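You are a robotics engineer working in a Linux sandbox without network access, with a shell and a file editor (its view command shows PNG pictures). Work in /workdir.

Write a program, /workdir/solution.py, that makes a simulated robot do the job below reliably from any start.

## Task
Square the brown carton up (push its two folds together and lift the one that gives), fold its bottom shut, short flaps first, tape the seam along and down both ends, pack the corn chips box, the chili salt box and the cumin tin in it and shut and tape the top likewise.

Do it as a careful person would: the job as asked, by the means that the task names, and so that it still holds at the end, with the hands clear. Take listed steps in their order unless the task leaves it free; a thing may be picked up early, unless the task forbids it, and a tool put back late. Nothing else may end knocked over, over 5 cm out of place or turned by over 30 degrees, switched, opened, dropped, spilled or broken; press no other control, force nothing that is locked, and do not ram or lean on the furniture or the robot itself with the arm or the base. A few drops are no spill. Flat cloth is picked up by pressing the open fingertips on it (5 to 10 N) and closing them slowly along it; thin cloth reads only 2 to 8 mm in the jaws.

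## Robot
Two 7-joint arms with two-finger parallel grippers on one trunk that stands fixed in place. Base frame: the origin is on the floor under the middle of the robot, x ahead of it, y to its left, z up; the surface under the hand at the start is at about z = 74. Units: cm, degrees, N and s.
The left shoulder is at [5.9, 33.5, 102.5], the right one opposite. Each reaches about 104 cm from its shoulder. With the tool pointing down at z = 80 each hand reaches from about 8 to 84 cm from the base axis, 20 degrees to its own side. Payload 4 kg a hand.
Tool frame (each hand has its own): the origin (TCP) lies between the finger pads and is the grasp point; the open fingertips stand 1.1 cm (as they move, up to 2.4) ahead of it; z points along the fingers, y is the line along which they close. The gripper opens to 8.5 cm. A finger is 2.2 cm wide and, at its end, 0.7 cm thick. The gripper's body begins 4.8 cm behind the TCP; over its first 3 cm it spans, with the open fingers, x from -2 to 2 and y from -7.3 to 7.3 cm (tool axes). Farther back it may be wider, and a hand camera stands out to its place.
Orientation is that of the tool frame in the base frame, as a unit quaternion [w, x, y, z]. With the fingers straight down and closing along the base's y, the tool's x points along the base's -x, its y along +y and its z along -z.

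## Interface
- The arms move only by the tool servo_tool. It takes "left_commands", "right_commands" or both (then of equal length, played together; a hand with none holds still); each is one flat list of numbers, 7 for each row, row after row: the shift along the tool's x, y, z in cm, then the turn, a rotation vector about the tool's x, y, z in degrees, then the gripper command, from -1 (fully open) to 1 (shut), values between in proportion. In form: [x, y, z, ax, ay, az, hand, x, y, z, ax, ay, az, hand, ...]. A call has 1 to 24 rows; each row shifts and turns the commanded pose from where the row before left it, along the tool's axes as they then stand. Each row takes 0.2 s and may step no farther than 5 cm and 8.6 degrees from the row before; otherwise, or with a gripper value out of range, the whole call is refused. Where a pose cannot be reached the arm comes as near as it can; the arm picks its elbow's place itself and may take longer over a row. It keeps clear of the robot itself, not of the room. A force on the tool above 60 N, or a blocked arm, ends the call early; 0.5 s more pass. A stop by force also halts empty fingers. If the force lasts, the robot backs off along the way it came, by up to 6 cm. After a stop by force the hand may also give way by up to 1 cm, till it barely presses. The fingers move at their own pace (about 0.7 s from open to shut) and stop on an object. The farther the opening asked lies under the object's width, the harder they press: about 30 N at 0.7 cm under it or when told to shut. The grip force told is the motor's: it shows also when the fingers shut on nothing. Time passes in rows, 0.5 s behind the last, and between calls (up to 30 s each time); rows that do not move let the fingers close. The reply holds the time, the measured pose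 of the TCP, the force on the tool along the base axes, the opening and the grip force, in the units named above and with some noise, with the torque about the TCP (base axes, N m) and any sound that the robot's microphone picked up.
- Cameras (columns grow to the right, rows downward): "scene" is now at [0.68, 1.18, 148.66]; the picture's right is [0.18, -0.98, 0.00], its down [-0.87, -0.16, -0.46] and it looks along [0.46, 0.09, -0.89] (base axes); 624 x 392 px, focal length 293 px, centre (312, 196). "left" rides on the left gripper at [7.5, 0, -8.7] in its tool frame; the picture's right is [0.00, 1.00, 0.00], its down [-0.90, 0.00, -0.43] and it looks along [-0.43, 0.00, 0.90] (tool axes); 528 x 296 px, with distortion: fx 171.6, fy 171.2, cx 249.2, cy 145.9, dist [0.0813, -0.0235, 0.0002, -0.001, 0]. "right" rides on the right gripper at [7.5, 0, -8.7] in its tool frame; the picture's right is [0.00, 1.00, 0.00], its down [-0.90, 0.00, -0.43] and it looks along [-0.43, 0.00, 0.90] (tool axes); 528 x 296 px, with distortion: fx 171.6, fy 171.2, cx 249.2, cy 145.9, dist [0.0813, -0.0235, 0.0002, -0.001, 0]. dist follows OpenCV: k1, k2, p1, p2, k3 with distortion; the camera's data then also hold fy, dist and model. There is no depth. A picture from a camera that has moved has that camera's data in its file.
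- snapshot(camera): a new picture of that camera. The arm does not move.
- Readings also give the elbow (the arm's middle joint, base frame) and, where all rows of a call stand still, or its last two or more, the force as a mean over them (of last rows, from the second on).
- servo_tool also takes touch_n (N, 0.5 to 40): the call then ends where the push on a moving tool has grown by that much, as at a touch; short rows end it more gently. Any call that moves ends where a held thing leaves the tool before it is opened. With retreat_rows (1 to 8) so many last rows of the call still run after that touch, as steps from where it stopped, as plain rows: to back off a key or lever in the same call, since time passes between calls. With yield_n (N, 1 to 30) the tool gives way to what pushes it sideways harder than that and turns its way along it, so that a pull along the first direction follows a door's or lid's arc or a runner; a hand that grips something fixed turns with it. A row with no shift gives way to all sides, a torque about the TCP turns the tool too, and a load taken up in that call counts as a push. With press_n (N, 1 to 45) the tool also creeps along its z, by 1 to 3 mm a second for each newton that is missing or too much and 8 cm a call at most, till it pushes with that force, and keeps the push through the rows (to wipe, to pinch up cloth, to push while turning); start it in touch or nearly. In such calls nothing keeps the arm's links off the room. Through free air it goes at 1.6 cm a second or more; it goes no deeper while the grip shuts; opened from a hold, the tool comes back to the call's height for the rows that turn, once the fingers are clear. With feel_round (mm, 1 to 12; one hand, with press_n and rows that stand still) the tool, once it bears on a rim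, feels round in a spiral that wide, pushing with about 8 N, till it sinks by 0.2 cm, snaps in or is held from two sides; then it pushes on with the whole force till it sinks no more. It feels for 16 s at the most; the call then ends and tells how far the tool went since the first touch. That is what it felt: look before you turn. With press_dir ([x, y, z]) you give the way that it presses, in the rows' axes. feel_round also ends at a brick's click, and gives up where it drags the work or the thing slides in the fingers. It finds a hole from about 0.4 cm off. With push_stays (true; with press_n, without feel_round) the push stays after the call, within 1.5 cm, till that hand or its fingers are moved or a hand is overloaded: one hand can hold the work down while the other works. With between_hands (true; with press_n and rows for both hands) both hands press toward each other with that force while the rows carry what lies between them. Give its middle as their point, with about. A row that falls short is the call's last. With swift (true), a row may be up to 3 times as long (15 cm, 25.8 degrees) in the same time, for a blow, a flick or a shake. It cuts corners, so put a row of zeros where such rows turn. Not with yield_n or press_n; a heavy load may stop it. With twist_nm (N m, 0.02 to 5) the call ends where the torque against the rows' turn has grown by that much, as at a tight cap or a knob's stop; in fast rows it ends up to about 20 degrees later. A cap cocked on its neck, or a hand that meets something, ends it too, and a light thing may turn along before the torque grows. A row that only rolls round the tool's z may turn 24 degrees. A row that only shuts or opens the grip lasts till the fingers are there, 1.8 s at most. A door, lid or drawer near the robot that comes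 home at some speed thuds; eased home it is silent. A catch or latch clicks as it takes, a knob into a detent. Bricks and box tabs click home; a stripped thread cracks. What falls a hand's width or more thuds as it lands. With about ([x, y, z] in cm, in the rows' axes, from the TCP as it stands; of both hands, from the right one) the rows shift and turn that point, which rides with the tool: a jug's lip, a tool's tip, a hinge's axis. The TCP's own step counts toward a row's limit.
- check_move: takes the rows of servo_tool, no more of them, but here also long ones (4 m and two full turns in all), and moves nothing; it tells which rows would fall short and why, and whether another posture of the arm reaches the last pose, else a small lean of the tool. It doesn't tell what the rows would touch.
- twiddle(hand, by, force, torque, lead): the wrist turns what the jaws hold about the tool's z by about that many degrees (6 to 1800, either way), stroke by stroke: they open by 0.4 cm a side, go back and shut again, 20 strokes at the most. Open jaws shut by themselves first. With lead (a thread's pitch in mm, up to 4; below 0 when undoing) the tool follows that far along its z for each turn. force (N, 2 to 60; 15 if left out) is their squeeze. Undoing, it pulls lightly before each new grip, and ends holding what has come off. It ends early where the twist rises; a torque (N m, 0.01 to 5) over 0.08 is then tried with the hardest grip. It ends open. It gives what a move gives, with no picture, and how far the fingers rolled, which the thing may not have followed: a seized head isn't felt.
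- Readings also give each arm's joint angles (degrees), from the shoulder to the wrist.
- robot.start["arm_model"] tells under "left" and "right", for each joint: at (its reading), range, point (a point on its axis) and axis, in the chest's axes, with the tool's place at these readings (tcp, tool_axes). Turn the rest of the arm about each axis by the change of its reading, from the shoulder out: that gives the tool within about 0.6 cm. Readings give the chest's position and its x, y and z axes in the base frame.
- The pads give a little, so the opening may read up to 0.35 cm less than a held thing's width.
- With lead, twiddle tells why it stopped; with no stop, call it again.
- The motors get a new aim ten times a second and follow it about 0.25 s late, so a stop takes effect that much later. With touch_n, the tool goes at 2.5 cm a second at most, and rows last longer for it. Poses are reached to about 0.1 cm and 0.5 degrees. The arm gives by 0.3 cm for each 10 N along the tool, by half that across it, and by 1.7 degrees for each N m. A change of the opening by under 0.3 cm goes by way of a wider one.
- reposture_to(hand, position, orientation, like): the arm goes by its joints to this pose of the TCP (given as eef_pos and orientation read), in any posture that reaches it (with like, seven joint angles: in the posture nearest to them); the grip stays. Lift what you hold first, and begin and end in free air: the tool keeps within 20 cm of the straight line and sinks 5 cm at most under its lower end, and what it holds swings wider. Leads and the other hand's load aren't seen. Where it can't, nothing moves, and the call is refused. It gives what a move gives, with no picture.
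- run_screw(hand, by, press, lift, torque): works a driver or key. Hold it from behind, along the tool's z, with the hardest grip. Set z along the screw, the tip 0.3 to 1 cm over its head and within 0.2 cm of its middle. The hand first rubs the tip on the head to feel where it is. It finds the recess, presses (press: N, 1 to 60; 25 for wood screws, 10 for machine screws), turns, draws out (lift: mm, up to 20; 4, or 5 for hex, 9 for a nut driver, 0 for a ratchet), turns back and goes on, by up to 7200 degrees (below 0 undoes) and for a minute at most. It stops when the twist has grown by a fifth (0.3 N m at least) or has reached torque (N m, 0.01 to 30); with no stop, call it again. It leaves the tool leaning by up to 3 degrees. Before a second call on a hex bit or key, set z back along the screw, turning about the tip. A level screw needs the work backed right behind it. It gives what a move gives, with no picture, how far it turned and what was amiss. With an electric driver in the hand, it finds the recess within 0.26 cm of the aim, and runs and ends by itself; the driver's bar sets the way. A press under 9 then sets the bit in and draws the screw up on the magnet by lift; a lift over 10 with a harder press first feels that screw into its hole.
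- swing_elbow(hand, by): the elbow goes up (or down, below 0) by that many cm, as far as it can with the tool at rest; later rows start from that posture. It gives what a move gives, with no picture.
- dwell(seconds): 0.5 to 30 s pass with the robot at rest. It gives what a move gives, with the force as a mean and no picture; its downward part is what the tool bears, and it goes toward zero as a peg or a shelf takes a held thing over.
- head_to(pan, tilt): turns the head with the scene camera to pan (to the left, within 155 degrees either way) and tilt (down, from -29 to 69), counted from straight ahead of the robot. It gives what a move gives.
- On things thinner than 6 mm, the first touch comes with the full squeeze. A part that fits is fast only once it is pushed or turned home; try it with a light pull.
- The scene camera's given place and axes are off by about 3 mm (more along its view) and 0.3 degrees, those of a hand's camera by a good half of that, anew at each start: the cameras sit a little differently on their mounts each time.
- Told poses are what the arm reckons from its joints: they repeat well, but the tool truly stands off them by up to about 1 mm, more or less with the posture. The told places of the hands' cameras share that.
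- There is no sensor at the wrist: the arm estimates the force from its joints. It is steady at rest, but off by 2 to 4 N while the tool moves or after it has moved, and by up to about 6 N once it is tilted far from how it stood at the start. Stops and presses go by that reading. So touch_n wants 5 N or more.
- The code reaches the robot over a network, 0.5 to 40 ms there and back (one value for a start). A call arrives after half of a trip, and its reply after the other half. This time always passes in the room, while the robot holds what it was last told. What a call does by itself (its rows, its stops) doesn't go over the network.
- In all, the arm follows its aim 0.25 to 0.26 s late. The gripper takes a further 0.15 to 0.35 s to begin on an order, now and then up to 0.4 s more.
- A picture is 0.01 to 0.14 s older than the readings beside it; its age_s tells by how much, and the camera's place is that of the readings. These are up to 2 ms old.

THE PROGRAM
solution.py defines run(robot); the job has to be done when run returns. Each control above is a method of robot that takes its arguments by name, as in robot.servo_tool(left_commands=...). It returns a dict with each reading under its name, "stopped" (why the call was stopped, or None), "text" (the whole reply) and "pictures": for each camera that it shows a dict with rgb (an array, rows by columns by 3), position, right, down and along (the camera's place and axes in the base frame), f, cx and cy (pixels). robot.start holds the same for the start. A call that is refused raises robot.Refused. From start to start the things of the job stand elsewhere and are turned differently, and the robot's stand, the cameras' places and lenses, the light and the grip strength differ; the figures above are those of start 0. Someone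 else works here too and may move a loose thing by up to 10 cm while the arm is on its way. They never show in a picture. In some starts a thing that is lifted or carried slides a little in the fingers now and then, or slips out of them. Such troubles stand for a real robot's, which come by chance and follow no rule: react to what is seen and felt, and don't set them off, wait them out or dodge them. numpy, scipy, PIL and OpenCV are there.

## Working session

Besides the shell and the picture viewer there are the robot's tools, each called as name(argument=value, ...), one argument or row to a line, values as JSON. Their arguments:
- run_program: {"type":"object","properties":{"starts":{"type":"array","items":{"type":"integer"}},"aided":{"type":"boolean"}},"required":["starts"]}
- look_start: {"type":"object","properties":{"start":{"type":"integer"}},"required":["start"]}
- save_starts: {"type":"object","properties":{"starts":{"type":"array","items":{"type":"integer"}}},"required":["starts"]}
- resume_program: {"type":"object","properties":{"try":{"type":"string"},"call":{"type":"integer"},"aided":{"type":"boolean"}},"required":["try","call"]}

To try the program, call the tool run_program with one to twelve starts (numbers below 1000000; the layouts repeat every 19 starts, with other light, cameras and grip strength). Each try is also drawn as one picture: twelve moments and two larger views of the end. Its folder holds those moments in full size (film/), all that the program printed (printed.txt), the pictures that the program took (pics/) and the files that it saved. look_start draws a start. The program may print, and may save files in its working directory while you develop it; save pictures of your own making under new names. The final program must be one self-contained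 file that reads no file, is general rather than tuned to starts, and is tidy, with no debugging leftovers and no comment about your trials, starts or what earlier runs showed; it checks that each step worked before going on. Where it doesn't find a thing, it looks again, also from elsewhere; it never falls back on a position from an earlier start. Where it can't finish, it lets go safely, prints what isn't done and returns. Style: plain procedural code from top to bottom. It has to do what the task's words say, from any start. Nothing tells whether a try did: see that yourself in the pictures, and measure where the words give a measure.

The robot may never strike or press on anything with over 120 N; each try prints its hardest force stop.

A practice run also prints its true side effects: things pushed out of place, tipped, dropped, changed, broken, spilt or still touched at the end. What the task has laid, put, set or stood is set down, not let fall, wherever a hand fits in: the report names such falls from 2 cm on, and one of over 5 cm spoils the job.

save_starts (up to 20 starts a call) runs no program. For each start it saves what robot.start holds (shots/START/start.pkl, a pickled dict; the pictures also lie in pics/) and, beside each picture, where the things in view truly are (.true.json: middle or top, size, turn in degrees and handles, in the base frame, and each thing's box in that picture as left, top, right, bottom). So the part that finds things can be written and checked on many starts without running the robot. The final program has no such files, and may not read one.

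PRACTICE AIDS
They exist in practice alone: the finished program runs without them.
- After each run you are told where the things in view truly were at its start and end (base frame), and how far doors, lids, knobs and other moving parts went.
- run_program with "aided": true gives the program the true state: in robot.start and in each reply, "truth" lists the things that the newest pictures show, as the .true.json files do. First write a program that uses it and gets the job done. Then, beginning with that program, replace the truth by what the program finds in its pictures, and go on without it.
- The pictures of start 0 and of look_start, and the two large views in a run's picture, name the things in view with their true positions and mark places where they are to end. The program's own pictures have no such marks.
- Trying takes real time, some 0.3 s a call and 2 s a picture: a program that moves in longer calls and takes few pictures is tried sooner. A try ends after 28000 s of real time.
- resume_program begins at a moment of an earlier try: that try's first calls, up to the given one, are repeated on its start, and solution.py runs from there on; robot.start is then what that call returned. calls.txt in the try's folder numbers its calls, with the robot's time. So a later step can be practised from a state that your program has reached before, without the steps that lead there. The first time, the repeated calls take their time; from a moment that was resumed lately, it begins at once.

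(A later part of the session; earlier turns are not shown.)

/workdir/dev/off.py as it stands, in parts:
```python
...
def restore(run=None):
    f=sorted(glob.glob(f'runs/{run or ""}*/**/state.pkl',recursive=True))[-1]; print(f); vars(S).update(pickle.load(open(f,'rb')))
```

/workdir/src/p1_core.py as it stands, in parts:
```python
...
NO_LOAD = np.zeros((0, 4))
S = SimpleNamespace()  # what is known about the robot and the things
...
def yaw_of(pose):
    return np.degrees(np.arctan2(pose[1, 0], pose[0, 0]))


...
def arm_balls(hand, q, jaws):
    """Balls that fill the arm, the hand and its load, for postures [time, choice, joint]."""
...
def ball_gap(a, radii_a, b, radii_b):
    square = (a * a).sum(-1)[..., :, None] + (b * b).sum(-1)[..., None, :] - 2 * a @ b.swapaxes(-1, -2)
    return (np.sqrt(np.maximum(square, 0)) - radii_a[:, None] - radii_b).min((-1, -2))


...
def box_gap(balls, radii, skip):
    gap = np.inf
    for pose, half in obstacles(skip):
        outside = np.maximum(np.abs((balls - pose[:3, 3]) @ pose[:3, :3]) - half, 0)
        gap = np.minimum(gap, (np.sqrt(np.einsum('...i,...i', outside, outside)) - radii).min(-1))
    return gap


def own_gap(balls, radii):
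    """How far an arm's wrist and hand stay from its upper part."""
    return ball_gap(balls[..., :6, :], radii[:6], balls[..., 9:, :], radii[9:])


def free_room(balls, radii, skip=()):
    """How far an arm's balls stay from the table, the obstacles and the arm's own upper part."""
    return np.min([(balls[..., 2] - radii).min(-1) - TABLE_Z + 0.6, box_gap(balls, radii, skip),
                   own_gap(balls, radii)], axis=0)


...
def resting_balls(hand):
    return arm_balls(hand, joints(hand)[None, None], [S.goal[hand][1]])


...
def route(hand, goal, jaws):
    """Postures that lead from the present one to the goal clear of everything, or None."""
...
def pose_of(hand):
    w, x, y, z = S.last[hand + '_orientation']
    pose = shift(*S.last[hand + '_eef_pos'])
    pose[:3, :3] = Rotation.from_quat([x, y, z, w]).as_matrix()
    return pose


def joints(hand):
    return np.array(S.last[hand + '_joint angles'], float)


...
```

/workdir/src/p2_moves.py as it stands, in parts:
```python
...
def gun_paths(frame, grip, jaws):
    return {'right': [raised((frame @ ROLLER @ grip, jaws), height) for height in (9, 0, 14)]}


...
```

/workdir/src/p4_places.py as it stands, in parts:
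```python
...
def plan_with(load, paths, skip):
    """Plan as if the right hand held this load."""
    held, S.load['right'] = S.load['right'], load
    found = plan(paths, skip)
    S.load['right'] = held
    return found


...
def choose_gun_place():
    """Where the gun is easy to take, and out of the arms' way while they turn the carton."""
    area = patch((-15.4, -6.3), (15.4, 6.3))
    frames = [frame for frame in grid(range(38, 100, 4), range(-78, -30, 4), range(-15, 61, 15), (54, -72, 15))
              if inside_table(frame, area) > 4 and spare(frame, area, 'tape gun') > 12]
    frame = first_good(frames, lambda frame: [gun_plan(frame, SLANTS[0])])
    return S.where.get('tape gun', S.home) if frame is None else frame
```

```bash
cd /workdir; cat > /tmp/r.py <<'E'
exec(open('dev/off.py').read())
restore('051_start29')
print({k:(v[:2,3],round(yaw_of(v))) for k,v in S.where.items()}, S.home[:2,3], yaw_of(S.home), joints('right'), joints('left'), pose_of('left')[:3,3])
c=plan_with(NO_LOAD, gun_paths(S.home, S.grip, 0.0), []); print(c.mark,c.starts)
for st in c.starts:
    q=np.array([[joints('right'),st['right']]]); b,r=arm_balls('right',q,[0]); print(free_room(b,r),ball_gap(b,r,*resting_balls('left')),box_gap(b,r,()),own_gap(b,r), route('right',st['right'],0) is not None)
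f=choose_gun_place(); print(f[:2,3],yaw_of(f))
E
OMP_NUM_THREADS=1 python3 /tmp/r.py
```

```text
runs/051_start29/state.pkl
{'carton': (array([42.15, -3.  ]), -125), 'leaflet': (array([79.2, 23.8]), -35), 'corn chips box': (array([52.7, 18.5]), -163), 'chili salt box': (array([68.1,  3.9]), 0), 'cumin tin': (array([58.1, 10. ]), 0)} [ 89.2 -30.7] 34.00000000000001 [-90.2  22.7 -83.   96.7  22.4  81.  -86.1] [-39.1   7.1 -50.5  84.4   5.6  90.9 -11.2] [ 40.    29.96 113.96]
1.0 [{'right': array([-28.1 ,  66.08, -40.3 ,  58.06,   4.62,  31.7 ,  49.96])}, {'right': array([-19.68,  61.21, -16.9 ,  58.66, -31.29,  34.56,  71.25])}, {'right': array([ -15.  ,   60.06,   -5.57,   58.88,  134.61,  -38.09, -101.56])}]
[[ 9.59 -1.88]] [[52.41 52.89]] [[18.   -1.88]] [[17.95 17.95]] False
[[ 9.59 -1.88]] [[52.41 52.92]] [[18.   -1.88]] [[17.95 17.95]] False
[[ 9.59 -1.88]] [[52.41 52.93]] [[18.   -1.88]] [[17.95 17.95]] False
[ 89.2 -30.7] 34.00000000000001
```

```bash
cd /workdir; ls; wc -l src/*.py dev/*.py; cat dev/mk.sh
```

```text
__pycache__
dev
pics
runs
shots
solution.py
src
start0
view
   480 src/p1_core.py
   213 src/p2_moves.py
   331 src/p3_seeing.py
   189 src/p4_places.py
   325 src/p5_steps.py
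    14 dev/a1.py
    43 dev/aided.py
     1 dev/arm.py
     7 dev/corner.py
    13 dev/e1.py
    24 dev/e10.py
    25 dev/e11.py
    27 dev/e12.py
    25 dev/e13.py
    22 dev/e14.py
    26 dev/e15.py
    22 dev/e16.py
    18 dev/e17.py
    19 dev/e18.py
    20 dev/e19.py
    24 dev/e2.py
    22 dev/e3.py
    30 dev/e4.py
    21 dev/e5.py
    18 dev/e6.py
    36 dev/e7.py
    27 dev/e8.py
    15 dev/e9.py
    13 dev/job.py
    20 dev/layouts.py
    82 dev/lib0.py
   155 dev/lib1.py
    16 dev/looks.py
    17 dev/mont.py
    40 dev/off.py
   318 dev/p5_dbg.py
     9 dev/show.py
     5 dev/state.py
    21 dev/t.py
    29 dev/t1.py
    15 dev/t2.py
    15 dev/t3.py
    88 dev/truth.py
    41 dev/vis.py
    42 dev/vt.py
  2963 total
#!/bin/bash
# usage: mk.sh  (main on stdin)
cd /workdir; cat src/p1_core.py src/p2_moves.py src/p3*.py src/p4_places.py src/p5_steps.py dev/arm.py dev/truth.py $EXTRA - 2>/dev/null > solution.py; python3 -m py_compile solution.py
```

```bash
cd /workdir; cat src/p1_core.py
```

```text
"""Square up a flat carton, tape its bottom, pack three goods and tape its top.

Poses are 4 x 4 matrices, in cm and degrees. A path is a list of (pose, jaw opening).
The carton's frame has its origin on the table under its middle, x along its length, z up.
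"""
from itertools import chain
from types import SimpleNamespace

import cv2
import numpy as np
from scipy.spatial.transform import Rotation

HANDS = ('left', 'right')
SIDE = {'left': -1, 'right': 1}
X, Y, Z = np.eye(3)
TABLE_Z = 74.0
OPEN = 8.5
GOOD = 0.6  # a plan with this mark is good enough
NO_LOAD = np.zeros((0, 4))

S = SimpleNamespace()  # what is known about the robot and the things


class Failed(Exception):
    """A step did not work."""


# ---------------------------------------------------------------- geometry

def sind(angle):
    return np.sin(np.radians(angle))


def cosd(angle):
    return np.cos(np.radians(angle))


def wrap(angle, period=360):
    return (angle + period / 2) % period - period / 2


def unit(v):
    return np.asarray(v, float) / np.linalg.norm(v)


def shift(x, y, z):
    pose = np.eye(4)
    pose[:3, 3] = x, y, z
    return pose


def turn(axis, angle):
    pose = np.eye(4)
    pose[:3, :3] = Rotation.from_rotvec(axis * angle, degrees=True).as_matrix()
    return pose


def on_table(x, y, yaw):
    return shift(x, y, TABLE_Z) @ turn(Z, yaw)


def yaw_of(pose):
    return np.degrees(np.arctan2(pose[1, 0], pose[0, 0]))


def moved(pose, points):
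    return np.asarray(points, float) @ pose[:3, :3].T + pose[:3, 3]


def tool_pose(point, target, z, x):
    """The pose with these z and x axes that brings a point of the tool to the target."""
    z = unit(z)
    x = unit(x - z * (x @ z))
    pose = np.eye(4)
    pose[:3, :3] = np.column_stack([x, np.cross(z, x), z])
    pose[:3, 3] = target - pose[:3, :3] @ point
    return pose


def difference(a, b):
    """The shift and the rotation vector, in the axes of pose a, that lead to pose b."""
    d = np.linalg.inv(a) @ b
    return d[:3, 3], Rotation.from_matrix(d[:3, :3]).as_rotvec(degrees=True)


def apart(a, b):
    """Distance and angle between two poses."""
    return tuple(np.linalg.norm(d) for d in difference(a, b))


def placed(frame, paths):
    return {hand: [(frame @ pose, jaws) for pose, jaws in path] for hand, path in paths.items()}


def both(make, arguments):
    """Paths for both hands, from a function of the hand's side and further arguments."""
    return {hand: [make(SIDE[hand], *a) for a in arguments] for hand in HANDS}


def subdivide(paths, step, angle):
    """Cut the hands' paths into equally many short pieces; a shorter path waits at its end."""
    fine = {hand: [path[0]] for hand, path in paths.items()}
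    for i in range(1, max(map(len, paths.values()))):
        ends = {hand: path[min(i, len(path) - 1)] for hand, path in paths.items()}
        legs = {hand: difference(fine[hand][-1][0], ends[hand][0]) for hand in paths}
        need = max(max(np.linalg.norm(d) / step, np.linalg.norm(r) / angle) for d, r in legs.values())
        count = max(1, int(np.ceil(need - 1e-6)))
        for hand, (d, r) in legs.items():
            start = fine[hand][-1][0]
            fine[hand] += [(start @ shift(*d * k / count) @ turn(r, k / count), ends[hand][1])
                           for k in range(1, count + 1)]
    return fine


# ---------------------------------------------------------------- the arms' shape and reach

def tip_z(jaws):
    """How far the fingertips stand ahead of the grasp point."""
    return np.interp(jaws, [0, 2, 4, 6, 8.5], [2.4, 2.35, 2.15, 1.8, 1.1])


def read_arm(hand, start):
    model = start['arm_model'][hand]
    chest = shift(*start['chest position'])
    chest[:3, :3] = np.transpose(start['chest axes'])
    points = moved(chest, model['point'])
    axes = np.array([unit(chest[:3, :3] @ axis) for axis in model['axis']])
    twists = np.zeros((7, 4, 4))
    twists[:, :3, :3] = np.cross(np.eye(3), axes[:, None])
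    twists[:, :3, 3] = np.cross(points, axes)
    tool_axes = np.array(model['tool_axes'])
    low, high = np.transpose(model['range'])
    return SimpleNamespace(at=np.array(model['at']), low=low, high=high, points=points, axes=axes, twists=twists,
                           tool=chest @ tool_pose(np.zeros(3), model['tcp'], tool_axes[2], tool_axes[0]))


def forward(hand, q):
    """Tool poses, joint points and joint axes for an array of postures."""
    arm = S.arm[hand]
    a = np.radians(q - arm.at)[..., None, None]
    links = np.eye(4) + np.sin(a) * arm.twists + (1 - np.cos(a)) * (arm.twists @ arm.twists)
    for i in range(1, 7):
        links[..., i, :, :] = links[..., i - 1, :, :] @ links[..., i, :, :]
    points = (links[..., :3, :3] @ arm.points[..., None])[..., 0] + links[..., :3, 3]
    axes = (links[..., :3, :3] @ arm.axes[..., None])[..., 0]
    return links[..., 6, :, :] @ arm.tool, points, axes


def step_toward(hand, q, target):
    """The least joint motion toward a pose, as the servo makes it, and the error before it."""
    tool, points, axes = forward(hand, q)
    twist = np.cross(tool[:, :3, :3], target[:3, :3], axis=-2).sum(-1) / 2
    error = np.hstack([target[:3, 3] - tool[:, :3, 3], 20 * twist])
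    jacobian = np.concatenate([np.cross(axes, tool[:, None, :3, 3] - points), 20 * axes], -1)
    normal = jacobian.transpose(0, 2, 1) @ jacobian + 0.3 * np.eye(6)
    change = (jacobian @ np.linalg.solve(normal, error[..., None]))[..., 0]
    change /= np.maximum(1, np.abs(change).max(-1, keepdims=True) / 0.6)
    return q + np.degrees(change), np.abs(tool - target).max((1, 2))


def joint_margin(hand, q):
    return np.minimum(q - S.arm[hand].low, S.arm[hand].high - q).min(-1)


def postures(hand, pose):
    """Many different sets of joint angles that bring the tool to a pose."""
    q = np.random.default_rng(0).uniform(S.arm[hand].low, S.arm[hand].high, (240, 7))
    for _ in range(22):
        q, error = step_toward(hand, q, pose)
    q = wrap(q)
    return q[(error < 0.02) & (joint_margin(hand, q) > 2)]


def hand_balls(jaws):
    """Balls (x, y, z, radius) that fill the gripper, its camera and the wrist."""
    finger = [(0, jaws / 2, tip_z(jaws) - 1, 1.0), (0, jaws / 2 + 0.6, tip_z(jaws) - 3, 1.3),
              (0, 2.0 + 0.42 * jaws, tip_z(jaws) - 5.6, 1.9), (0, 4.4 + 0.13 * jaws, -7, 2.0),
              (5.7, 2.4, -15.7, 3.0)]
    body = [(0, 0, -8, 3.2), (0, 0, -12, 4.0), (-3.8, 0, -10, 2.4), (8.2, 0, -9.7, 2.4),
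            (0, 0, -18, 4.5), (0, 0, -24, 5.0)]
    return np.array(finger + [(x, -y, z, r) for x, y, z, r in finger] + body)


def arm_balls(hand, q, jaws):
    """Balls that fill the arm, the hand and its load, for postures [time, choice, joint]."""
    tool, points, _ = forward(hand, q)
    local = np.array([np.vstack([hand_balls(w), S.load[hand]]) for w in jaws])[:, None]
    ends = local[..., :3] @ tool[..., :3, :3].swapaxes(-1, -2) + tool[..., None, :3, 3]
    shares = np.array([[1, 0, 0], [1, 0, 0], [.7, .3, 0], [.45, .55, 0], [.22, .78, 0], [0, 1, 0],
                       [0, .75, .25], [0, .5, .5], [0, .25, .75], [0, 0, 1]])
    links = shares @ points[..., [1, 3, 5], :]
    links[..., 0, 2] -= 13
    return np.concatenate([links, ends], -2), np.r_[6.5, 7, 6.5, 6.5, 6.5, 7.5, 6.5, 6, 5.5, 6, local[0, 0, :, 3]]


def ball_gap(a, radii_a, b, radii_b):
    square = (a * a).sum(-1)[..., :, None] + (b * b).sum(-1)[..., None, :] - 2 * a @ b.swapaxes(-1, -2)
    return (np.sqrt(np.maximum(square, 0)) - radii_a[:, None] - radii_b).min((-1, -2))


def obstacles(skip):
    """Boxes (pose, half size) for the robot's trunk, the bounds of the work space and the things."""
    boxes = [(shift(-2, 0, 80), (8, 8, 80)), (shift(0, 153, 100), (200, 100, 100)),
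             (shift(200, 0, 100), (100, 200, 100)), (shift(-122, 0, 100), (100, 200, 100))]
    for name, pose in S.where.items():
        if name not in skip:
            boxes += [(pose @ shift(*np.add(low, high) / 2), np.subtract(high, low) / 2)
                      for low, high in S.shape[name]]
    return boxes


def box_gap(balls, radii, skip):
    gap = np.inf
    for pose, half in obstacles(skip):
        outside = np.maximum(np.abs((balls - pose[:3, 3]) @ pose[:3, :3]) - half, 0)
        gap = np.minimum(gap, (np.sqrt(np.einsum('...i,...i', outside, outside)) - radii).min(-1))
    return gap


def own_gap(balls, radii):
    """How far an arm's wrist and hand stay from its upper part."""
    return ball_gap(balls[..., :6, :], radii[:6], balls[..., 9:, :], radii[9:])


def free_room(balls, radii, skip=()):
    """How far an arm's balls stay from the table, the obstacles and the arm's own upper part."""
    return np.min([(balls[..., 2] - radii).min(-1) - TABLE_Z + 0.6, box_gap(balls, radii, skip),
                   own_gap(balls, radii)], axis=0)


def hand_room(waypoint, skip):
    balls = hand_balls(waypoint[1])
    return box_gap(moved(waypoint[0], balls[:, :3]), balls[:, 3], skip)


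def other(hand):
    return HANDS[1 - HANDS.index(hand)]


def resting_balls(hand):
    return arm_balls(hand, joints(hand)[None, None], [S.goal[hand][1]])


def follow(hand, path, skip):
    """Postures from which the arm gets through a fine path, each with a mark from 0 (barely) to 1 (easily)."""
    track = [postures(hand, path[0][0])]
    for pose, _ in path[1:]:
        q, error = step_toward(hand, step_toward(hand, track[-1], pose)[0], pose)
        good = (error < 0.3) & (joint_margin(hand, q) > 1) & (np.abs(q - track[-1]).max(-1) < 25)
        track = [t[good] for t in track + [q]]
        if not good.any():
            return None
    track = np.array(track)
    if track.size == 0:
        return None
    balls, radii = arm_balls(hand, track, [jaws for _, jaws in path])
    marks = np.minimum([joint_margin(hand, track).min(0) / 15,
                        free_room(balls[..., :10, :], radii[:10], set(skip) - {'carton'}).min(0) / 4,
                        own_gap(balls, radii).min(0) / 3,
                        np.full(len(track[0]), box_gap(balls[:, 0, 10:], radii[10:], skip).min() / 1.5)], 1.3)
    effort = np.abs((track[0] - joints(hand)) * (1, 1.5, 0.8, 1, 0.5, 0.6, 0.3)).max(-1) / 500
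    mark, liking = np.minimum(marks.min(0), 1), marks.mean(0) / 2 - effort
    best = [i for i in np.argsort(-mark - liking) if mark[i] > 0][:20]
    if not best or (balls[:, 0, 10:, 2] - radii[10:]).min() < TABLE_Z - 0.6:
        return None
    return SimpleNamespace(q=track[0, best], mark=mark[best], liking=liking[best], balls=balls[:, best], radii=radii)


def plan(paths, skip=()):
    """Start postures for the hands' paths, the best first, and their mark; None if there are none."""
    found = []
    for hand, path in subdivide(paths, 3.0, 7.0).items():
        found.append(follow(hand, path, skip))
        if not found[-1]:
            return None
    a, b = found[0], found[-1]
    mark, liking = a.mark, a.liking
    if len(found) == 2:
        if ball_gap(a.balls[:, 0, 10:], a.radii[10:], b.balls[:, 0, 10:], b.radii[10:]).min() < 0:
            return None
        gap = np.array([np.minimum(ball_gap(a.balls[:, [i], :10], a.radii[:10], b.balls, b.radii),
                                   ball_gap(a.balls[:, [i]], a.radii, b.balls[:, :, :10], b.radii[:10])).min(0)
                        for i in range(len(a.q))])
        mark, liking = np.minimum(np.minimum.outer(a.mark, b.mark), gap / 3), np.add.outer(a.liking, b.liking) / 2
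    ranked = [index for index in sorted(np.ndindex(mark.shape), key=lambda i: -mark[i] - liking[i]) if mark[index] > 0]
    if not ranked:
        return None
    starts = []
    for index in ranked:
        q = np.array([arm.q[i] for arm, i in zip(found, index)])
        if len(starts) < 6 and all(np.abs(q - earlier).max() > 30 for earlier in starts):
            starts.append(q)
    return SimpleNamespace(starts=[dict(zip(paths, q)) for q in starts], paths=paths, mark=mark.max(),
                           rank=(mark + liking).max(), swept=(a.balls[:, 0], a.radii))


def best_plan(options, skip=(), enough=0.9):
    """The best plan for one of several alternative paths, with that alternative's key, or None."""
    best = None
    for key, paths in options.items():
        found = plan(paths, skip)
        if found and (best is None or found.rank > best.rank):
            best, found.key = found, key
            if best.mark >= enough:
                break
    return best


def mark_of(found):
    return found.mark if found else 0


def route(hand, goal, jaws):
    """Postures that lead from the present one to the goal clear of everything, or None."""
    start, arm, rest = joints(hand), S.arm[hand], resting_balls(other(hand))
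    shares = np.linspace(0, 1, 21)[:, None, None]

    def room(q):
        balls, radii = arm_balls(hand, q, [jaws] * len(q))
        return np.minimum(free_room(balls, radii), ball_gap(balls, radii, *rest) - 1.5)

    def clear(a, b):
        q = a + shares * (b - a)
        wanted = np.minimum(5, np.minimum(first + np.abs(q - start).max(-1) / 10,
                                          last + np.abs(q - goal).max(-1) / 10) - 0.7)
        return (room(q) > wanted).all(0)

    first, last = room(np.array([[start, goal]]))[0]
    if last < -1.5:
        return None
    if clear(start[None], goal[None])[0]:
        return [goal]
    reached, leading = [], []
    for spread in (15, 25, 40, 40, 60, 60, 90):
        via = start + S.random.uniform(-0.1, 1.1, (120, 1)) * (goal - start) + S.random.normal(0, spread, (120, 7))
        via = np.clip(via, arm.low + 6, arm.high - 6)
        via = via[room(via[None])[0] > 5]
        if len(via):
            reached += list(via[clear(start[None], via)])
            leading += list(via[clear(via, goal[None])])
        pairs = sorted(((a, b) for a in reached[:60] for b in leading[:60]),
                       key=lambda ab: np.abs(np.diff([start, *ab, goal], axis=0)).max(-1).sum())[:150]
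        if pairs:
            good = clear(*np.transpose(pairs, (1, 0, 2)))
            if good.any():
                return [*pairs[good.argmax()], goal]
    return None


# ---------------------------------------------------------------- moving

def pose_of(hand):
    w, x, y, z = S.last[hand + '_orientation']
    pose = shift(*S.last[hand + '_eef_pos'])
    pose[:3, :3] = Rotation.from_quat([x, y, z, w]).as_matrix()
    return pose


def joints(hand):
    return np.array(S.last[hand + '_joint angles'], float)


def force(hand):
    return np.array(S.last[hand + '_force'], float)


def width(hand):
    return S.last[hand + '_grip_width']


def wait(seconds):
    S.last = S.robot.dwell(seconds=seconds)


def play(rows):
    """Send up to 24 fine steps for both hands."""
    commands = {}
    for hand, path in rows.items():
        numbers = []
        for pose, jaws in path:
            numbers += [*np.concatenate(difference(S.aim[hand], pose)), np.clip(1 - 2 * jaws / OPEN, -1, 1)]
            S.aim[hand] = pose
        commands[hand + '_commands'] = [float(n) for n in numbers]
    S.last = S.robot.servo_tool(**commands)
    S.heard += [line for line in S.last['text'].split('\n') if line.startswith('heard')]


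def go(paths, step=3.0, rest=0):
    """Move along the paths, at most `step` cm a row, and stand still for `rest` rows."""
    paths = {hand: list(paths.get(hand, [S.goal[hand]])) for hand in HANDS}
    S.goal = {hand: path[-1] for hand, path in paths.items()}
    for _ in range(12):
        fine = subdivide({hand: [(S.aim[hand], 0)] + path for hand, path in paths.items()}, step, min(7, 1 + 3 * step))
        fine = {hand: path[1:] + path[-1:] * rest for hand, path in fine.items()}
        for first in range(0, len(fine['left']), 24):
            play({hand: path[first:first + 24] for hand, path in fine.items()})
            if S.last['stopped'] or 'out of reach' in S.last['text']:
                break
        else:
            return
        S.aim = {hand: pose_of(hand) for hand in HANDS}
        if 'left the tool' not in (S.last['stopped'] or ''):
            break
        off = [sum(apart(S.aim[hand], pose)[0] for hand, (pose, _) in zip(HANDS, row))
               for row in zip(*(fine[hand][first:first + 24] for hand in HANDS))]
        paths = {hand: path[first + int(np.argmin(off)):] for hand, path in fine.items()}
    S.goal = {hand: (S.aim[hand], S.goal[hand][1]) for hand in HANDS}
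    raise Failed(S.last['stopped'] or 'a pose is out of reach')


def reposture(hand, pose, q):
    x, y, z, w = Rotation.from_matrix(pose[:3, :3]).as_quat().tolist()
    S.last = S.robot.reposture_to(hand=hand, position=pose[:3, 3].tolist(), orientation=[w, x, y, z], like=q.tolist())
    if S.last['stopped']:
        S.aim = {h: pose_of(h) for h in HANDS}
        S.goal[hand] = (S.aim[hand], S.goal[hand][1])
        raise Failed(S.last['stopped'])
    S.aim[hand] = pose
    S.goal[hand] = (pose, S.goal[hand][1])


def travel(hand, q, pose, jaws):
    """Bring an arm through free air to a posture and its pose; tells whether there was a way."""
    for _ in range(5):
        stations = route(hand, q, S.goal[hand][1])
        if stations is None:
            return False
        steps, start = [], joints(hand)
        for station in stations:
            count = int(np.ceil(np.abs(station - start).max() / 35))
            steps += [start + (station - start) * k / count for k in range(1, count + 1)]
            start = station
        try:
            for posture in steps[:-1]:
                reposture(hand, forward(hand, posture)[0], posture)
            reposture(hand, pose, q)
        except S.robot.Refused:
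            continue
        if jaws != S.goal[hand][1]:
            go({hand: [(pose, jaws)]}, rest=3)
        return True
    return False


def park(hand):
    """Lift a hand to its own side, where it hides nothing and is in nobody's way."""
    spots = [tool_pose(np.zeros(3), (x, -SIDE[hand] * y - 8, z), -Z, turn(Z, yaw)[:3, 0])
             for x, y, z in ((36, 42, 106), (40, 38, 114)) for yaw in (0, 90, 180, 270)]
    if any(apart(S.aim[hand], pose)[0] < 1 for pose in spots):
        return
    plans = filter(None, (plan({hand: [(pose, S.goal[hand][1])]}) for pose in spots))
    if not any(travel(hand, p.starts[0][hand], *p.paths[hand][0]) for p in sorted(plans, key=lambda p: -p.rank)):
        raise Failed(f'the {hand} arm finds no way to its side')


def take_up(chosen):
    """Bring the arms to the start of planned paths, moving one aside if it bars the other's way."""
    hands = list(chosen.paths)
    if len(hands) == 1 and ball_gap(*chosen.swept, *resting_balls(other(hands[0]))).min() < 5:
        park(other(hands[0]))
    for aside in (None, *HANDS):
        if aside:
            park(aside)
        for start in chosen.starts:
            waiting = hands
            for _ in hands:
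                waiting = [hand for hand in waiting if not travel(hand, start[hand], *chosen.paths[hand][0])]
            if not waiting:
                return
    raise Failed('the arms find no way to their places')


def begin(robot):
    S.robot, S.last = robot, robot.start
    S.arm = {hand: read_arm(hand, robot.start) for hand in HANDS}
    S.aim = {hand: pose_of(hand) for hand in HANDS}
    S.goal = {hand: (S.aim[hand], OPEN) for hand in HANDS}
    S.load = {hand: NO_LOAD for hand in HANDS}
    S.where, S.shape, S.heard, S.home = {}, {}, [], None
    S.random = np.random.default_rng(1)
```

```bash
cd /workdir; cat src/p2_moves.py; cat src/p4_places.py
```

```text
# ---------------------------------------------------------------- the things' sizes

END, WALL, FLAP = 11.2, 7.65, 7.6      # from the carton's middle to its end walls and long walls; a flap's length
MIDDLE = {'lying': 7.85, 'bottom': 12.6, 'top': 5.3}   # height of the walls' middle, by the side that is up
CARTON = {'flat': [((-11.2, -12.7, 0), (26.2, 12.7, 1.4))],
          'lying': [((-11.4, -12.7, 0), (11.4, 12.7, 15.7))],
          'bottom': [((-11.4, -7.9, 0), (11.4, 7.9, 25.3))],
          'top': [((-11.4, -7.9, 0), (11.4, 7.9, 18)), ((-11.4, -14.5, 10), (11.4, 14.5, 17))]}
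GOODS = {'corn chips box': (12, 5.5, 4), 'chili salt box': (8, 4.8, 3.6), 'cumin tin': (5.2, 5.2, 3.8)}
# where the goods go: across the carton, at what level, and how far off their middle they are held
PACKED = {'corn chips box': (0, 0.4, 2), 'chili salt box': (2.8, 4.4, 0), 'cumin tin': (-4.1, 4.4, 0)}
SPREAD = 58                            # how far the top's long flaps stay bent outward for packing
SLANTS, SAG = (40, 30, 20, 10, 0), 4   # the hand's slant on the gun's handle, best first; the lifted gun's sag
LEG = 5.0                              # how far the tape runs down each end
FIRST, LAST, CUTTING = -12, -63, -37   # the gun's tilt on the first end, on the last end and for the cut
SHAPES = {'carton': CARTON['flat'],
          'tape gun': [((-1.9, -4.5, 0), (8.9, 6.3, 5.8)), ((8, -6.3, 0), (15.4, 1, 5.8)),
                       ((-15.4, -3, 0), (0, -0.6, 4.5))],
          'leaflet': [((-21, -9.7 + 4.5 * k, 0), (21, 9.7, 9 + 9 * k)) for k in range(3)],
          **{name: [((-a / 2, -b / 2, 0), (a / 2, b / 2, h))] for name, (a, b, h) in GOODS.items()}}
ROLLER = shift(14.15, -5.05, 2.9)      # the tape gun's roller, in the frame of the lying gun
GUN_BALLS = np.array([(-10.6, 5.9, 0, 5.6), (-1, 0, 0, 1.5), (-4, 1, 1.5, 2), (-4, 1, -1.5, 2),
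                      (-23, 3.2, 0, 2), (-28, 3.2, 0, 2)])


# ---------------------------------------------------------------- hand poses, in the frame of the thing worked on

def raised(waypoint, height):
    return shift(0, 0, height) @ waypoint[0], waypoint[1]


def paired(rows):
    """Paths for both hands, from rows of (left waypoint, right waypoint)."""
    return dict(zip(HANDS, map(list, zip(*rows))))


def part(paths, first, last=None):
    return {hand: path[first:last] for hand, path in paths.items()}


def on_flat(side, height):
    """Fingertips on the flat carton, left and right of its middle."""
    return tool_pose((0, 0, tip_z(4)), (7.5 + 10 * side, 0, height), -Z * cosd(6) - side * X * sind(6), side * X), 4.0


def at_left_fold(along, lean):
    """Both fingertips on the table, against the left fold."""
    return tool_pose((-1.1, 0, tip_z(OPEN)), (along - 11, 0, 0.15 + 2.2 * sind(lean)),
                     X * sind(lean) - Z * cosd(lean), -X), OPEN


def hook(along, height, facing, lean=14):
    """The inside of one fingertip at a spot, with the other finger to the left of it."""
    return tool_pose((0, facing * OPEN / 2, tip_z(OPEN)), (along, 0, height),
                     -Z * cosd(lean) - X * sind(lean), facing * Y), OPEN


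def folds_squeezed(facing, angle, squeeze, slide=0, lean=4):
    """The hands at both folds, with the right one lifted by an angle about the bottom wall's right crease."""
    drop = np.clip((angle - 8) / 25, 0, 1.3)
    return (at_left_fold(slide + squeeze, lean),
            hook(11 + slide + 15 * cosd(angle) - squeeze, 0.5 + 15 * sind(angle) - drop, facing))


def corner_hooked(facing, angle, slide, lift=0):
    """One fingertip on top of the opened carton, the other round its upper right crease."""
    return hook(10.8 + slide + 15 * cosd(angle), 15 * sind(angle) - 1.4 + lift, facing)


def opening_paths(facing):
    """Squeeze the folds, lift the right one, bend the carton past square and let it come back."""
    left, right = folds_squeezed(facing, 0, -1.5)
    away = raised(at_left_fold(1, 15), 14)
    rows = [(raised(left, 7), raised(right, 7)), (left, right)]
    rows += [folds_squeezed(facing, *a) for a in (
        (0, 0.7), (4, 0.7), (4, 2.2), (10, 2.0), (15, 1.4), (20, 0.9), (30, 0.5), (40, 0, 0, 8), (50, 0, 2, 12),
        (60, 0, 6, 18), (70, 0, 10, 25), (80, 0, 13, 32), (90, 0, 14, 36), (98, 0, 14, 36))]
    rows += [(left, corner_hooked(facing, 100, 14)) for left in (rows[-1][0], raised(at_left_fold(11, 36), 1), away)]
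    rows += [(away, corner_hooked(facing, angle, 13)) for angle in (108, 116, 124, 131)]
    rows += [(away, corner_hooked(facing, angle, 13, lift))
             for angle, lift in ((120, 0.2), (110, 0.2), (100, 0.4), (90, 1.1), (78, 1.1))]
    return paired(rows + [(away, hook(28, 19, facing, 3))])


def dragging_paths(start, end, depth=0.0):
    """Press on the flat carton with both hands and slide it to another place."""
    step, twist = difference(start, end)

    def press(side, share, height):
        pose, jaws = on_flat(side, height)
        return start @ shift(*step * share) @ turn(twist, share) @ pose, jaws

    return both(press, [(0, 8), (0, 2)] + [(k / 4, 1 - depth) for k in range(5)] + [(1, 8)])


def at_end_wall(side, roll, cone, gap, jaws):
    """Both fingertips on an end wall, from the carton's axis; the wrist stands off that axis toward `roll`."""
    up = moved(turn(X, roll), Z)
    camera = 1 if cone < 50 else -1
    return tool_pose((1.1 * camera, 0, tip_z(jaws)), side * (END + 0.2 + gap) * X,
                     -side * X * cosd(cone) - up * sind(cone), camera * up), jaws


def carry_paths(start, end, before, after, angle, roll, cone, lift=1.2):
    """Squeeze the carton's ends, lift it, roll it by an angle about its length and set it down at `end`."""
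    step, twist = difference(start, end)
    offset = moved(turn(X, -angle), Z) * (3.0 if angle == 0 else 1.6 * (after == 'top'))
    jaws = 4.0 if angle else 6.0

    def hold(side, share, above, gap, rise=0):
        height = MIDDLE[before] * cosd(angle * share) + MIDDLE[after] * abs(sind(angle * share)) + above
        middle = start @ shift(*step * share + height * Z) @ turn(twist, share) @ turn(X, angle * share)
        return raised((middle @ shift(*offset) @ at_end_wall(side, roll, cone, gap, jaws)[0], jaws), rise)

    rise = 6 if angle else 11
    return both(hold, [(0, 0, 2.5, rise), (0, 0, 1.5), (0, 0, -0.6)] + [(k / 6, lift, -0.6) for k in range(7)]
                + [(1, 0, -0.6), (1, 0, 1.5), (1, 0, 2.5, rise)])


def at_flap(out, crease, angle, gap, radius, lean, jaws, face=1):
    """Both fingertips on a flap's outer (face 1) or inner (-1) side; at angle 0 the flap stands upright."""
    normal = face * (out * cosd(angle) + Z * sind(angle))
    spot = crease + radius * (Z * cosd(angle) - out * sind(angle)) + (0.2 + gap) * normal
    z, x = -Z * cosd(lean) - out * sind(lean), out * cosd(lean) - Z * sind(lean)
    return tool_pose((0, 0, tip_z(jaws)), spot + 1.1 * abs(x @ normal) * normal, z, x), jaws


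def short_flap_paths(up):
    """Bend both short flaps in, well past level, so that they stay level."""
    def push(side, angle, gap=0, rise=0):
        lean = np.interp(angle, (10, 60), (2, 9))
        return raised(at_flap(side * X, side * END * X + (MIDDLE[up] + 4.7) * Z, angle, gap, 6, lean, 5), rise)

    return both(push, [(0, 2.5, 5), (0, 2.5)] + [(a,) for a in np.linspace(0, 152, 11)]
                + [(a,) for a in np.linspace(135, 70, 5)] + [(70, 0, 9)])


def long_flap_paths(up):
    """Press both long flaps shut."""
    def push(side, angle, gap=0, rise=0):
        lean = np.interp(angle, (10, 70), (2, 22))
        return raised(at_flap(side * Y, side * WALL * Y + (MIDDLE[up] + 5.1) * Z, angle, gap, 5.5, lean, 8), rise)

    spread = SPREAD * (up == 'top')
    out = 3 + spread / 10
    return both(push, [(-spread, out, 7 + spread / 10), (-spread, out)] + [(a,) for a in np.linspace(-spread, 96, 10)]
                + [(a,) for a in (75, 55, 35)] + [(35, 0, 8)])


def spreading_paths():
    """Bend both long flaps of the top outward, to let a hand in."""
    def push(side, angle, gap=0, rise=0):
        return raised(at_flap(side * Y, side * WALL * Y + (MIDDLE['top'] + 5.1) * Z, angle, gap, 6, 12, 8, -1), rise)

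    return both(push, [(0, 1.3, 7), (0, 1.3)] + [(a,) for a in np.linspace(0, -100, 8)] + [(-70,), (-45,), (-45, 0, 8)])


def gun_grip(slant):
    """The tool's pose on the gun's handle, in the roller's frame."""
    return tool_pose(np.zeros(3), (-19, 3.25, 0.3), X * sind(slant) - Z * cosd(slant), X)


def roller_at(along, height, tilt):
    """The roller's frame over the seam; at tilt 0 the gun hangs straight down from its handle."""
    return tool_pose(np.zeros(3), (along, 0, height), Y, X * sind(tilt) - Z * cosd(tilt))


def on_lid(along, height, lean):
    """The open fingertips on both long flaps, astride the seam."""
    out = X * cosd(35) - Y * sind(35)
    return tool_pose((1.1 * np.sign(lean), 0, tip_z(OPEN)), (along, 0, height),
                     -Z * cosd(lean) - out * sind(lean), out), OPEN


def beside_lid(along, height, lean):
    pose, jaws = on_lid(along, height, lean)
    return shift(0, -16, 8) @ pose, jaws


def taping_paths(up, grip):
    """An outline of the taping: the left hand holds the flaps ahead of the gun, then behind it."""
    lid = MIDDLE[up] + 5.3
    ahead, behind = (6, lid, 15), (-6, lid, -10)
    left = ([raised(on_lid(*ahead), 9)] + [on_lid(*ahead)] * 4 + [raised(on_lid(*ahead), 4)]
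            + [beside_lid(*ahead), beside_lid(*behind), raised(on_lid(*behind), 4)]
            + [on_lid(*behind)] * 5 + [raised(on_lid(*behind), 9)])
    right = ([(-17, -3, FIRST), (-14.5, -LEG, FIRST), (-12, -LEG, FIRST), (-12, 1.5, FIRST)] + [(-5, 1, FIRST)] * 3
             + [(8, 1, CUTTING)] * 3 + [(12, 1, LAST), (12, -LEG, LAST), (12, -LEG, CUTTING), (15, -LEG, CUTTING),
                                        (17, -3, CUTTING)])
    return {'left': left, 'right': [(roller_at(x, lid + z, tilt) @ grip, 0.0) for x, z, tilt in right]}


def gun_paths(frame, grip, jaws):
    return {'right': [raised((frame @ ROLLER @ grip, jaws), height) for height in (9, 0, 14)]}


def moving_path(name, start, end, clearing, spin, facing, way):
    """Take one of the goods from above, carry it at some height and set it down."""
    _, breadth, height = S.size[name]
    jaws = breadth + 2

    def grasp(at, side):
        return at @ tool_pose(np.zeros(3), (-side * PACKED[name][2], 0, height - 1.2), -Z, side * X)

    pick, place = grasp(start @ turn(Z, spin), 1), grasp(end, facing)
    high, over = (shift(0, 0, TABLE_Z + clearing - pose[2, 3]) @ pose for pose in (pick, place))
    angle = wrap(yaw_of(over) - yaw_of(high))
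    angle -= 360 * np.sign(angle) * way
    between = [shift(*(over - high)[:3, 3] * k / 3) @ high @ turn(Z, -angle * k / 3) for k in range(4)]
    return ([raised((pick, jaws), 11), (pick, jaws)] + [(pose, 0.0) for pose in [pick, *between, place]]
            + [(place, breadth + 1.2), (over, breadth + 1.2)])


# ---------------------------------------------------------------- choosing where to work

def patch(low, high, height=3):
    """Points all over a rectangle, a little above the table."""
    xs, ys = (np.linspace(a, b, 2 + int((b - a) / 2.5)) for a, b in zip(low[:2], high))
    return np.array([(x, y, height) for x in xs for y in ys])


def spare(frame, points, skip='carton'):
    """How far points of a frame stay from the other things."""
    return box_gap(moved(frame, points), 0, [skip])


def free_way(start, end, points):
    """Whether points of the carton come no nearer than 1 cm to another thing on its way."""
    step, twist = difference(start, end)
    least = min(1.0, spare(start, points) - 0.2)
    return all(spare(start @ shift(*step * k / 8) @ turn(twist, k / 8), points) > least for k in range(1, 9))


def inside_table(frame, points):
    """How far points of a frame stay from the table's front edge and its left edge."""
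    return moved(np.linalg.inv(S.table) @ frame, points)[:, :2].min()


def plan_with(load, paths, skip):
    """Plan as if the right hand held this load."""
    held, S.load['right'] = S.load['right'], load
    found = plan(paths, skip)
    S.load['right'] = held
    return found


def gun_balls(grip):
    return np.column_stack([moved(np.linalg.inv(grip), GUN_BALLS[:, :3]), GUN_BALLS[:, 3]])


def opening_options(frame):
    return {facing: placed(frame, opening_paths(facing)) for facing in (-1, 1)}


def rolling_options(frame, before, after, angle):
    return {(roll, cone): carry_paths(frame, frame, before, after, angle, -np.sign(angle) * roll, cone)
            for cone in (28, 38) for roll in (55, 35, 20, 70)}


def sliding_options(start, end, up):
    lift = 1.2 if free_way(start, end, patch((-12, -8.5), (12, 8.5))) else 7
    return {(roll, cone): carry_paths(start, end, up, up, 0, roll, cone, lift)
            for cone in (80, 86) for roll in (0, -15, 15)}


def moving_options(name, start, end, clearing):
    """Ways to move one of the goods in which the hand fits beside it."""
    spins = range(0, 360, 45 if name == 'cumin tin' else 180)
    paths = {(hand, spin, facing, way): moving_path(name, start, end, clearing, spin, facing, way)
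             for hand in HANDS for way in (0, 1) for spin in spins for facing in (1, -1)}
    return {key: {key[0]: path} for key, path in paths.items()
            if min(hand_room(raised(path[1], height), [name]) for height in (0, 4, 8)) > 0.3}


def packing_options(name, start, carton):
    return moving_options(name, start, carton @ shift(0, *PACKED[name][:2]) @ turn(Z, 90), 23.5)


def grid(xs, ys, yaws, wanted):
    """Frames on the table, the most like the wanted (x, y, yaw) first."""
    places = sorted(((x, y, yaw) for x in xs for y in ys for yaw in yaws),
                    key=lambda place: np.linalg.norm(np.subtract(place, wanted) * (1, 0.7, 0.4)))
    return [on_table(*place) for place in places]


def first_good(frames, plans, most=40, least=0.1):
    """The first frame whose plans are all good; failing that, the best of the first few, or None."""
    best, best_mark = None, least
    for count, frame in enumerate(frames):
        mark = 1
        for found in plans(frame):
            mark = min(mark, mark_of(found))
            if mark <= best_mark:
                break
        if mark > best_mark:
            best, best_mark = frame, mark
        if best_mark >= GOOD or count >= (5 * most if best is None else most):
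            break
    return best


def choose_flat_place(least):
    """The nearest place to which the flat carton can be slid so that the hands fit beside its folds."""
    start = S.where['carton']
    area = patch(*CARTON['flat'][0])
    beside = np.array([(-14, y, 3) for y in (-5, 0, 5)] + [(x, y, 4) for x in (28, 31) for y in (-2, 2)])
    places = []
    for dx in range(-18, 13, 3):
        for dy in range(-14, 15, 2):
            for angle in range(-30, 31, 6):
                frame = shift(dx, dy, 0) @ start @ shift(7.5, 0, 0) @ turn(Z, angle) @ shift(-7.5, 0, 0)
                room = spare(frame, np.vstack([area, beside]))
                if room > 1 and inside_table(frame, [(-11, -9, 0), (26, -9, 0)]) > 0:
                    cost = np.hypot(dx, dy) + abs(angle) / 5 + abs(wrap(yaw_of(frame) + 92)) / 4 - 4 * min(room, 3)
                    places.append((cost, frame))

    def plans(frame):
        yield best_plan(opening_options(frame), ['carton'], GOOD)
        yield plan(dragging_paths(start, frame), ['carton'])

    return first_good((frame for _, frame in sorted(places, key=lambda place: place[0])
                       if free_way(start, frame, area)), plans, 20, least)


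def carton_places(frames, half_size):
    """Those frames where the carton stands on the table, with so much room round its middle, and can be slid to."""
    area, room = patch((-11.4, -8), (11.4, 8), 7), patch(np.negative(half_size), half_size)
    return (frame for frame in frames if inside_table(frame, [(-11.4, 0, 0), (11.4, 0, 0)]) > -1.5
            and inside_table(frame, area) > -4.5 and spare(frame, room) > 1 and free_way(S.where['carton'], frame, area))


def way_to(frame):
    if frame is not S.where['carton']:
        yield best_plan(sliding_options(S.where['carton'], frame, S.stance), ['carton'], GOOD)


def sealing_plans(frame):
    grip = gun_grip(SLANTS[0] + SAG)
    yield plan_with(gun_balls(grip), placed(frame, taping_paths(S.stance, grip)), ['carton', 'tape gun'])
    yield plan(placed(frame, short_flap_paths(S.stance)), ['carton'])
    yield plan(placed(frame, long_flap_paths(S.stance)), ['carton'])


def choose_sealing_place():
    """Where both arms can fold and tape."""
    frames = [S.where['carton']] + grid(range(34, 52, 2), range(-27, 4, 3), range(-145, -114, 5), (41, -15, -130))
    return first_good(carton_places(frames, (12.5, 9)), lambda frame: chain(sealing_plans(frame), way_to(frame)), 60, 0.3)


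def choose_rolling_place(rolls):
    """Where both arms can roll the carton."""
    def plans(frame):
        for roll in reversed(rolls):
            yield best_plan(rolling_options(frame, *roll), ['carton'], GOOD)

    frames = [S.where['carton']] + grid(range(36, 68, 3), range(-33, 4, 3), range(-102, -70, 6), (42, -19, -96))
    return first_good(carton_places(frames, (16, 14)), lambda frame: chain(plans(frame), way_to(frame)))


def choose_packing_place(names):
    """Where the top flaps can be spread and a hand can bring these goods."""
    def plans(frame):
        where, S.where = S.where, {**S.where, 'carton': frame}
        options = {name: packing_options(name, S.where.pop(name), frame) for name in names}
        S.where = where
        if not all(options.values()):
            yield None
        for count, name in enumerate(names, 1):
            yield best_plan(options[name], [*names[:count], 'carton'], GOOD)
        yield plan(placed(frame, spreading_paths()), ['carton'])

    frames = grid(range(32, 60, 3), range(-33, 1, 3), range(-150, -79, 10), (39, -16, -125))
    return first_good(carton_places(frames, (12.5, 9)), lambda frame: chain(plans(frame), way_to(frame)))


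def choose_spot(name, carton):
    """Where one of the goods is out of the way of the carton, here and at its next place."""
    start, around = S.where[name], patch(*S.shape[name][0])
    needed = moved(carton, patch(*S.shape['carton'][0]))

    def room(frame):
        return min(8, spare(frame, around, name), ball_gap(needed, np.zeros(len(needed)), moved(frame, around), 0))

    frames = [frame for frame in grid(range(26, 74, 2), range(-50, 36, 2), (0, 45, 90, 135), (50, 20, 0))
              if inside_table(frame, around) > 2.5 and room(frame) > 3.5]
    return first_good(sorted(frames, key=lambda frame: -room(frame) // 1.5),
                      lambda frame: [best_plan(moving_options(name, start, frame, 11), [name], GOOD)], 15)


def gun_plan(frame, slant):
    return plan_with(NO_LOAD, gun_paths(frame, gun_grip(slant), 5.5), ['tape gun'])


def choose_gun_place():
    """Where the gun is easy to take, and out of the arms' way while they turn the carton."""
    area = patch((-15.4, -6.3), (15.4, 6.3))
    frames = [frame for frame in grid(range(38, 100, 4), range(-78, -30, 4), range(-15, 61, 15), (54, -72, 15))
              if inside_table(frame, area) > 4 and spare(frame, area, 'tape gun') > 12]
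    frame = first_good(frames, lambda frame: [gun_plan(frame, SLANTS[0])])
    return S.where.get('tape gun', S.home) if frame is None else frame
```

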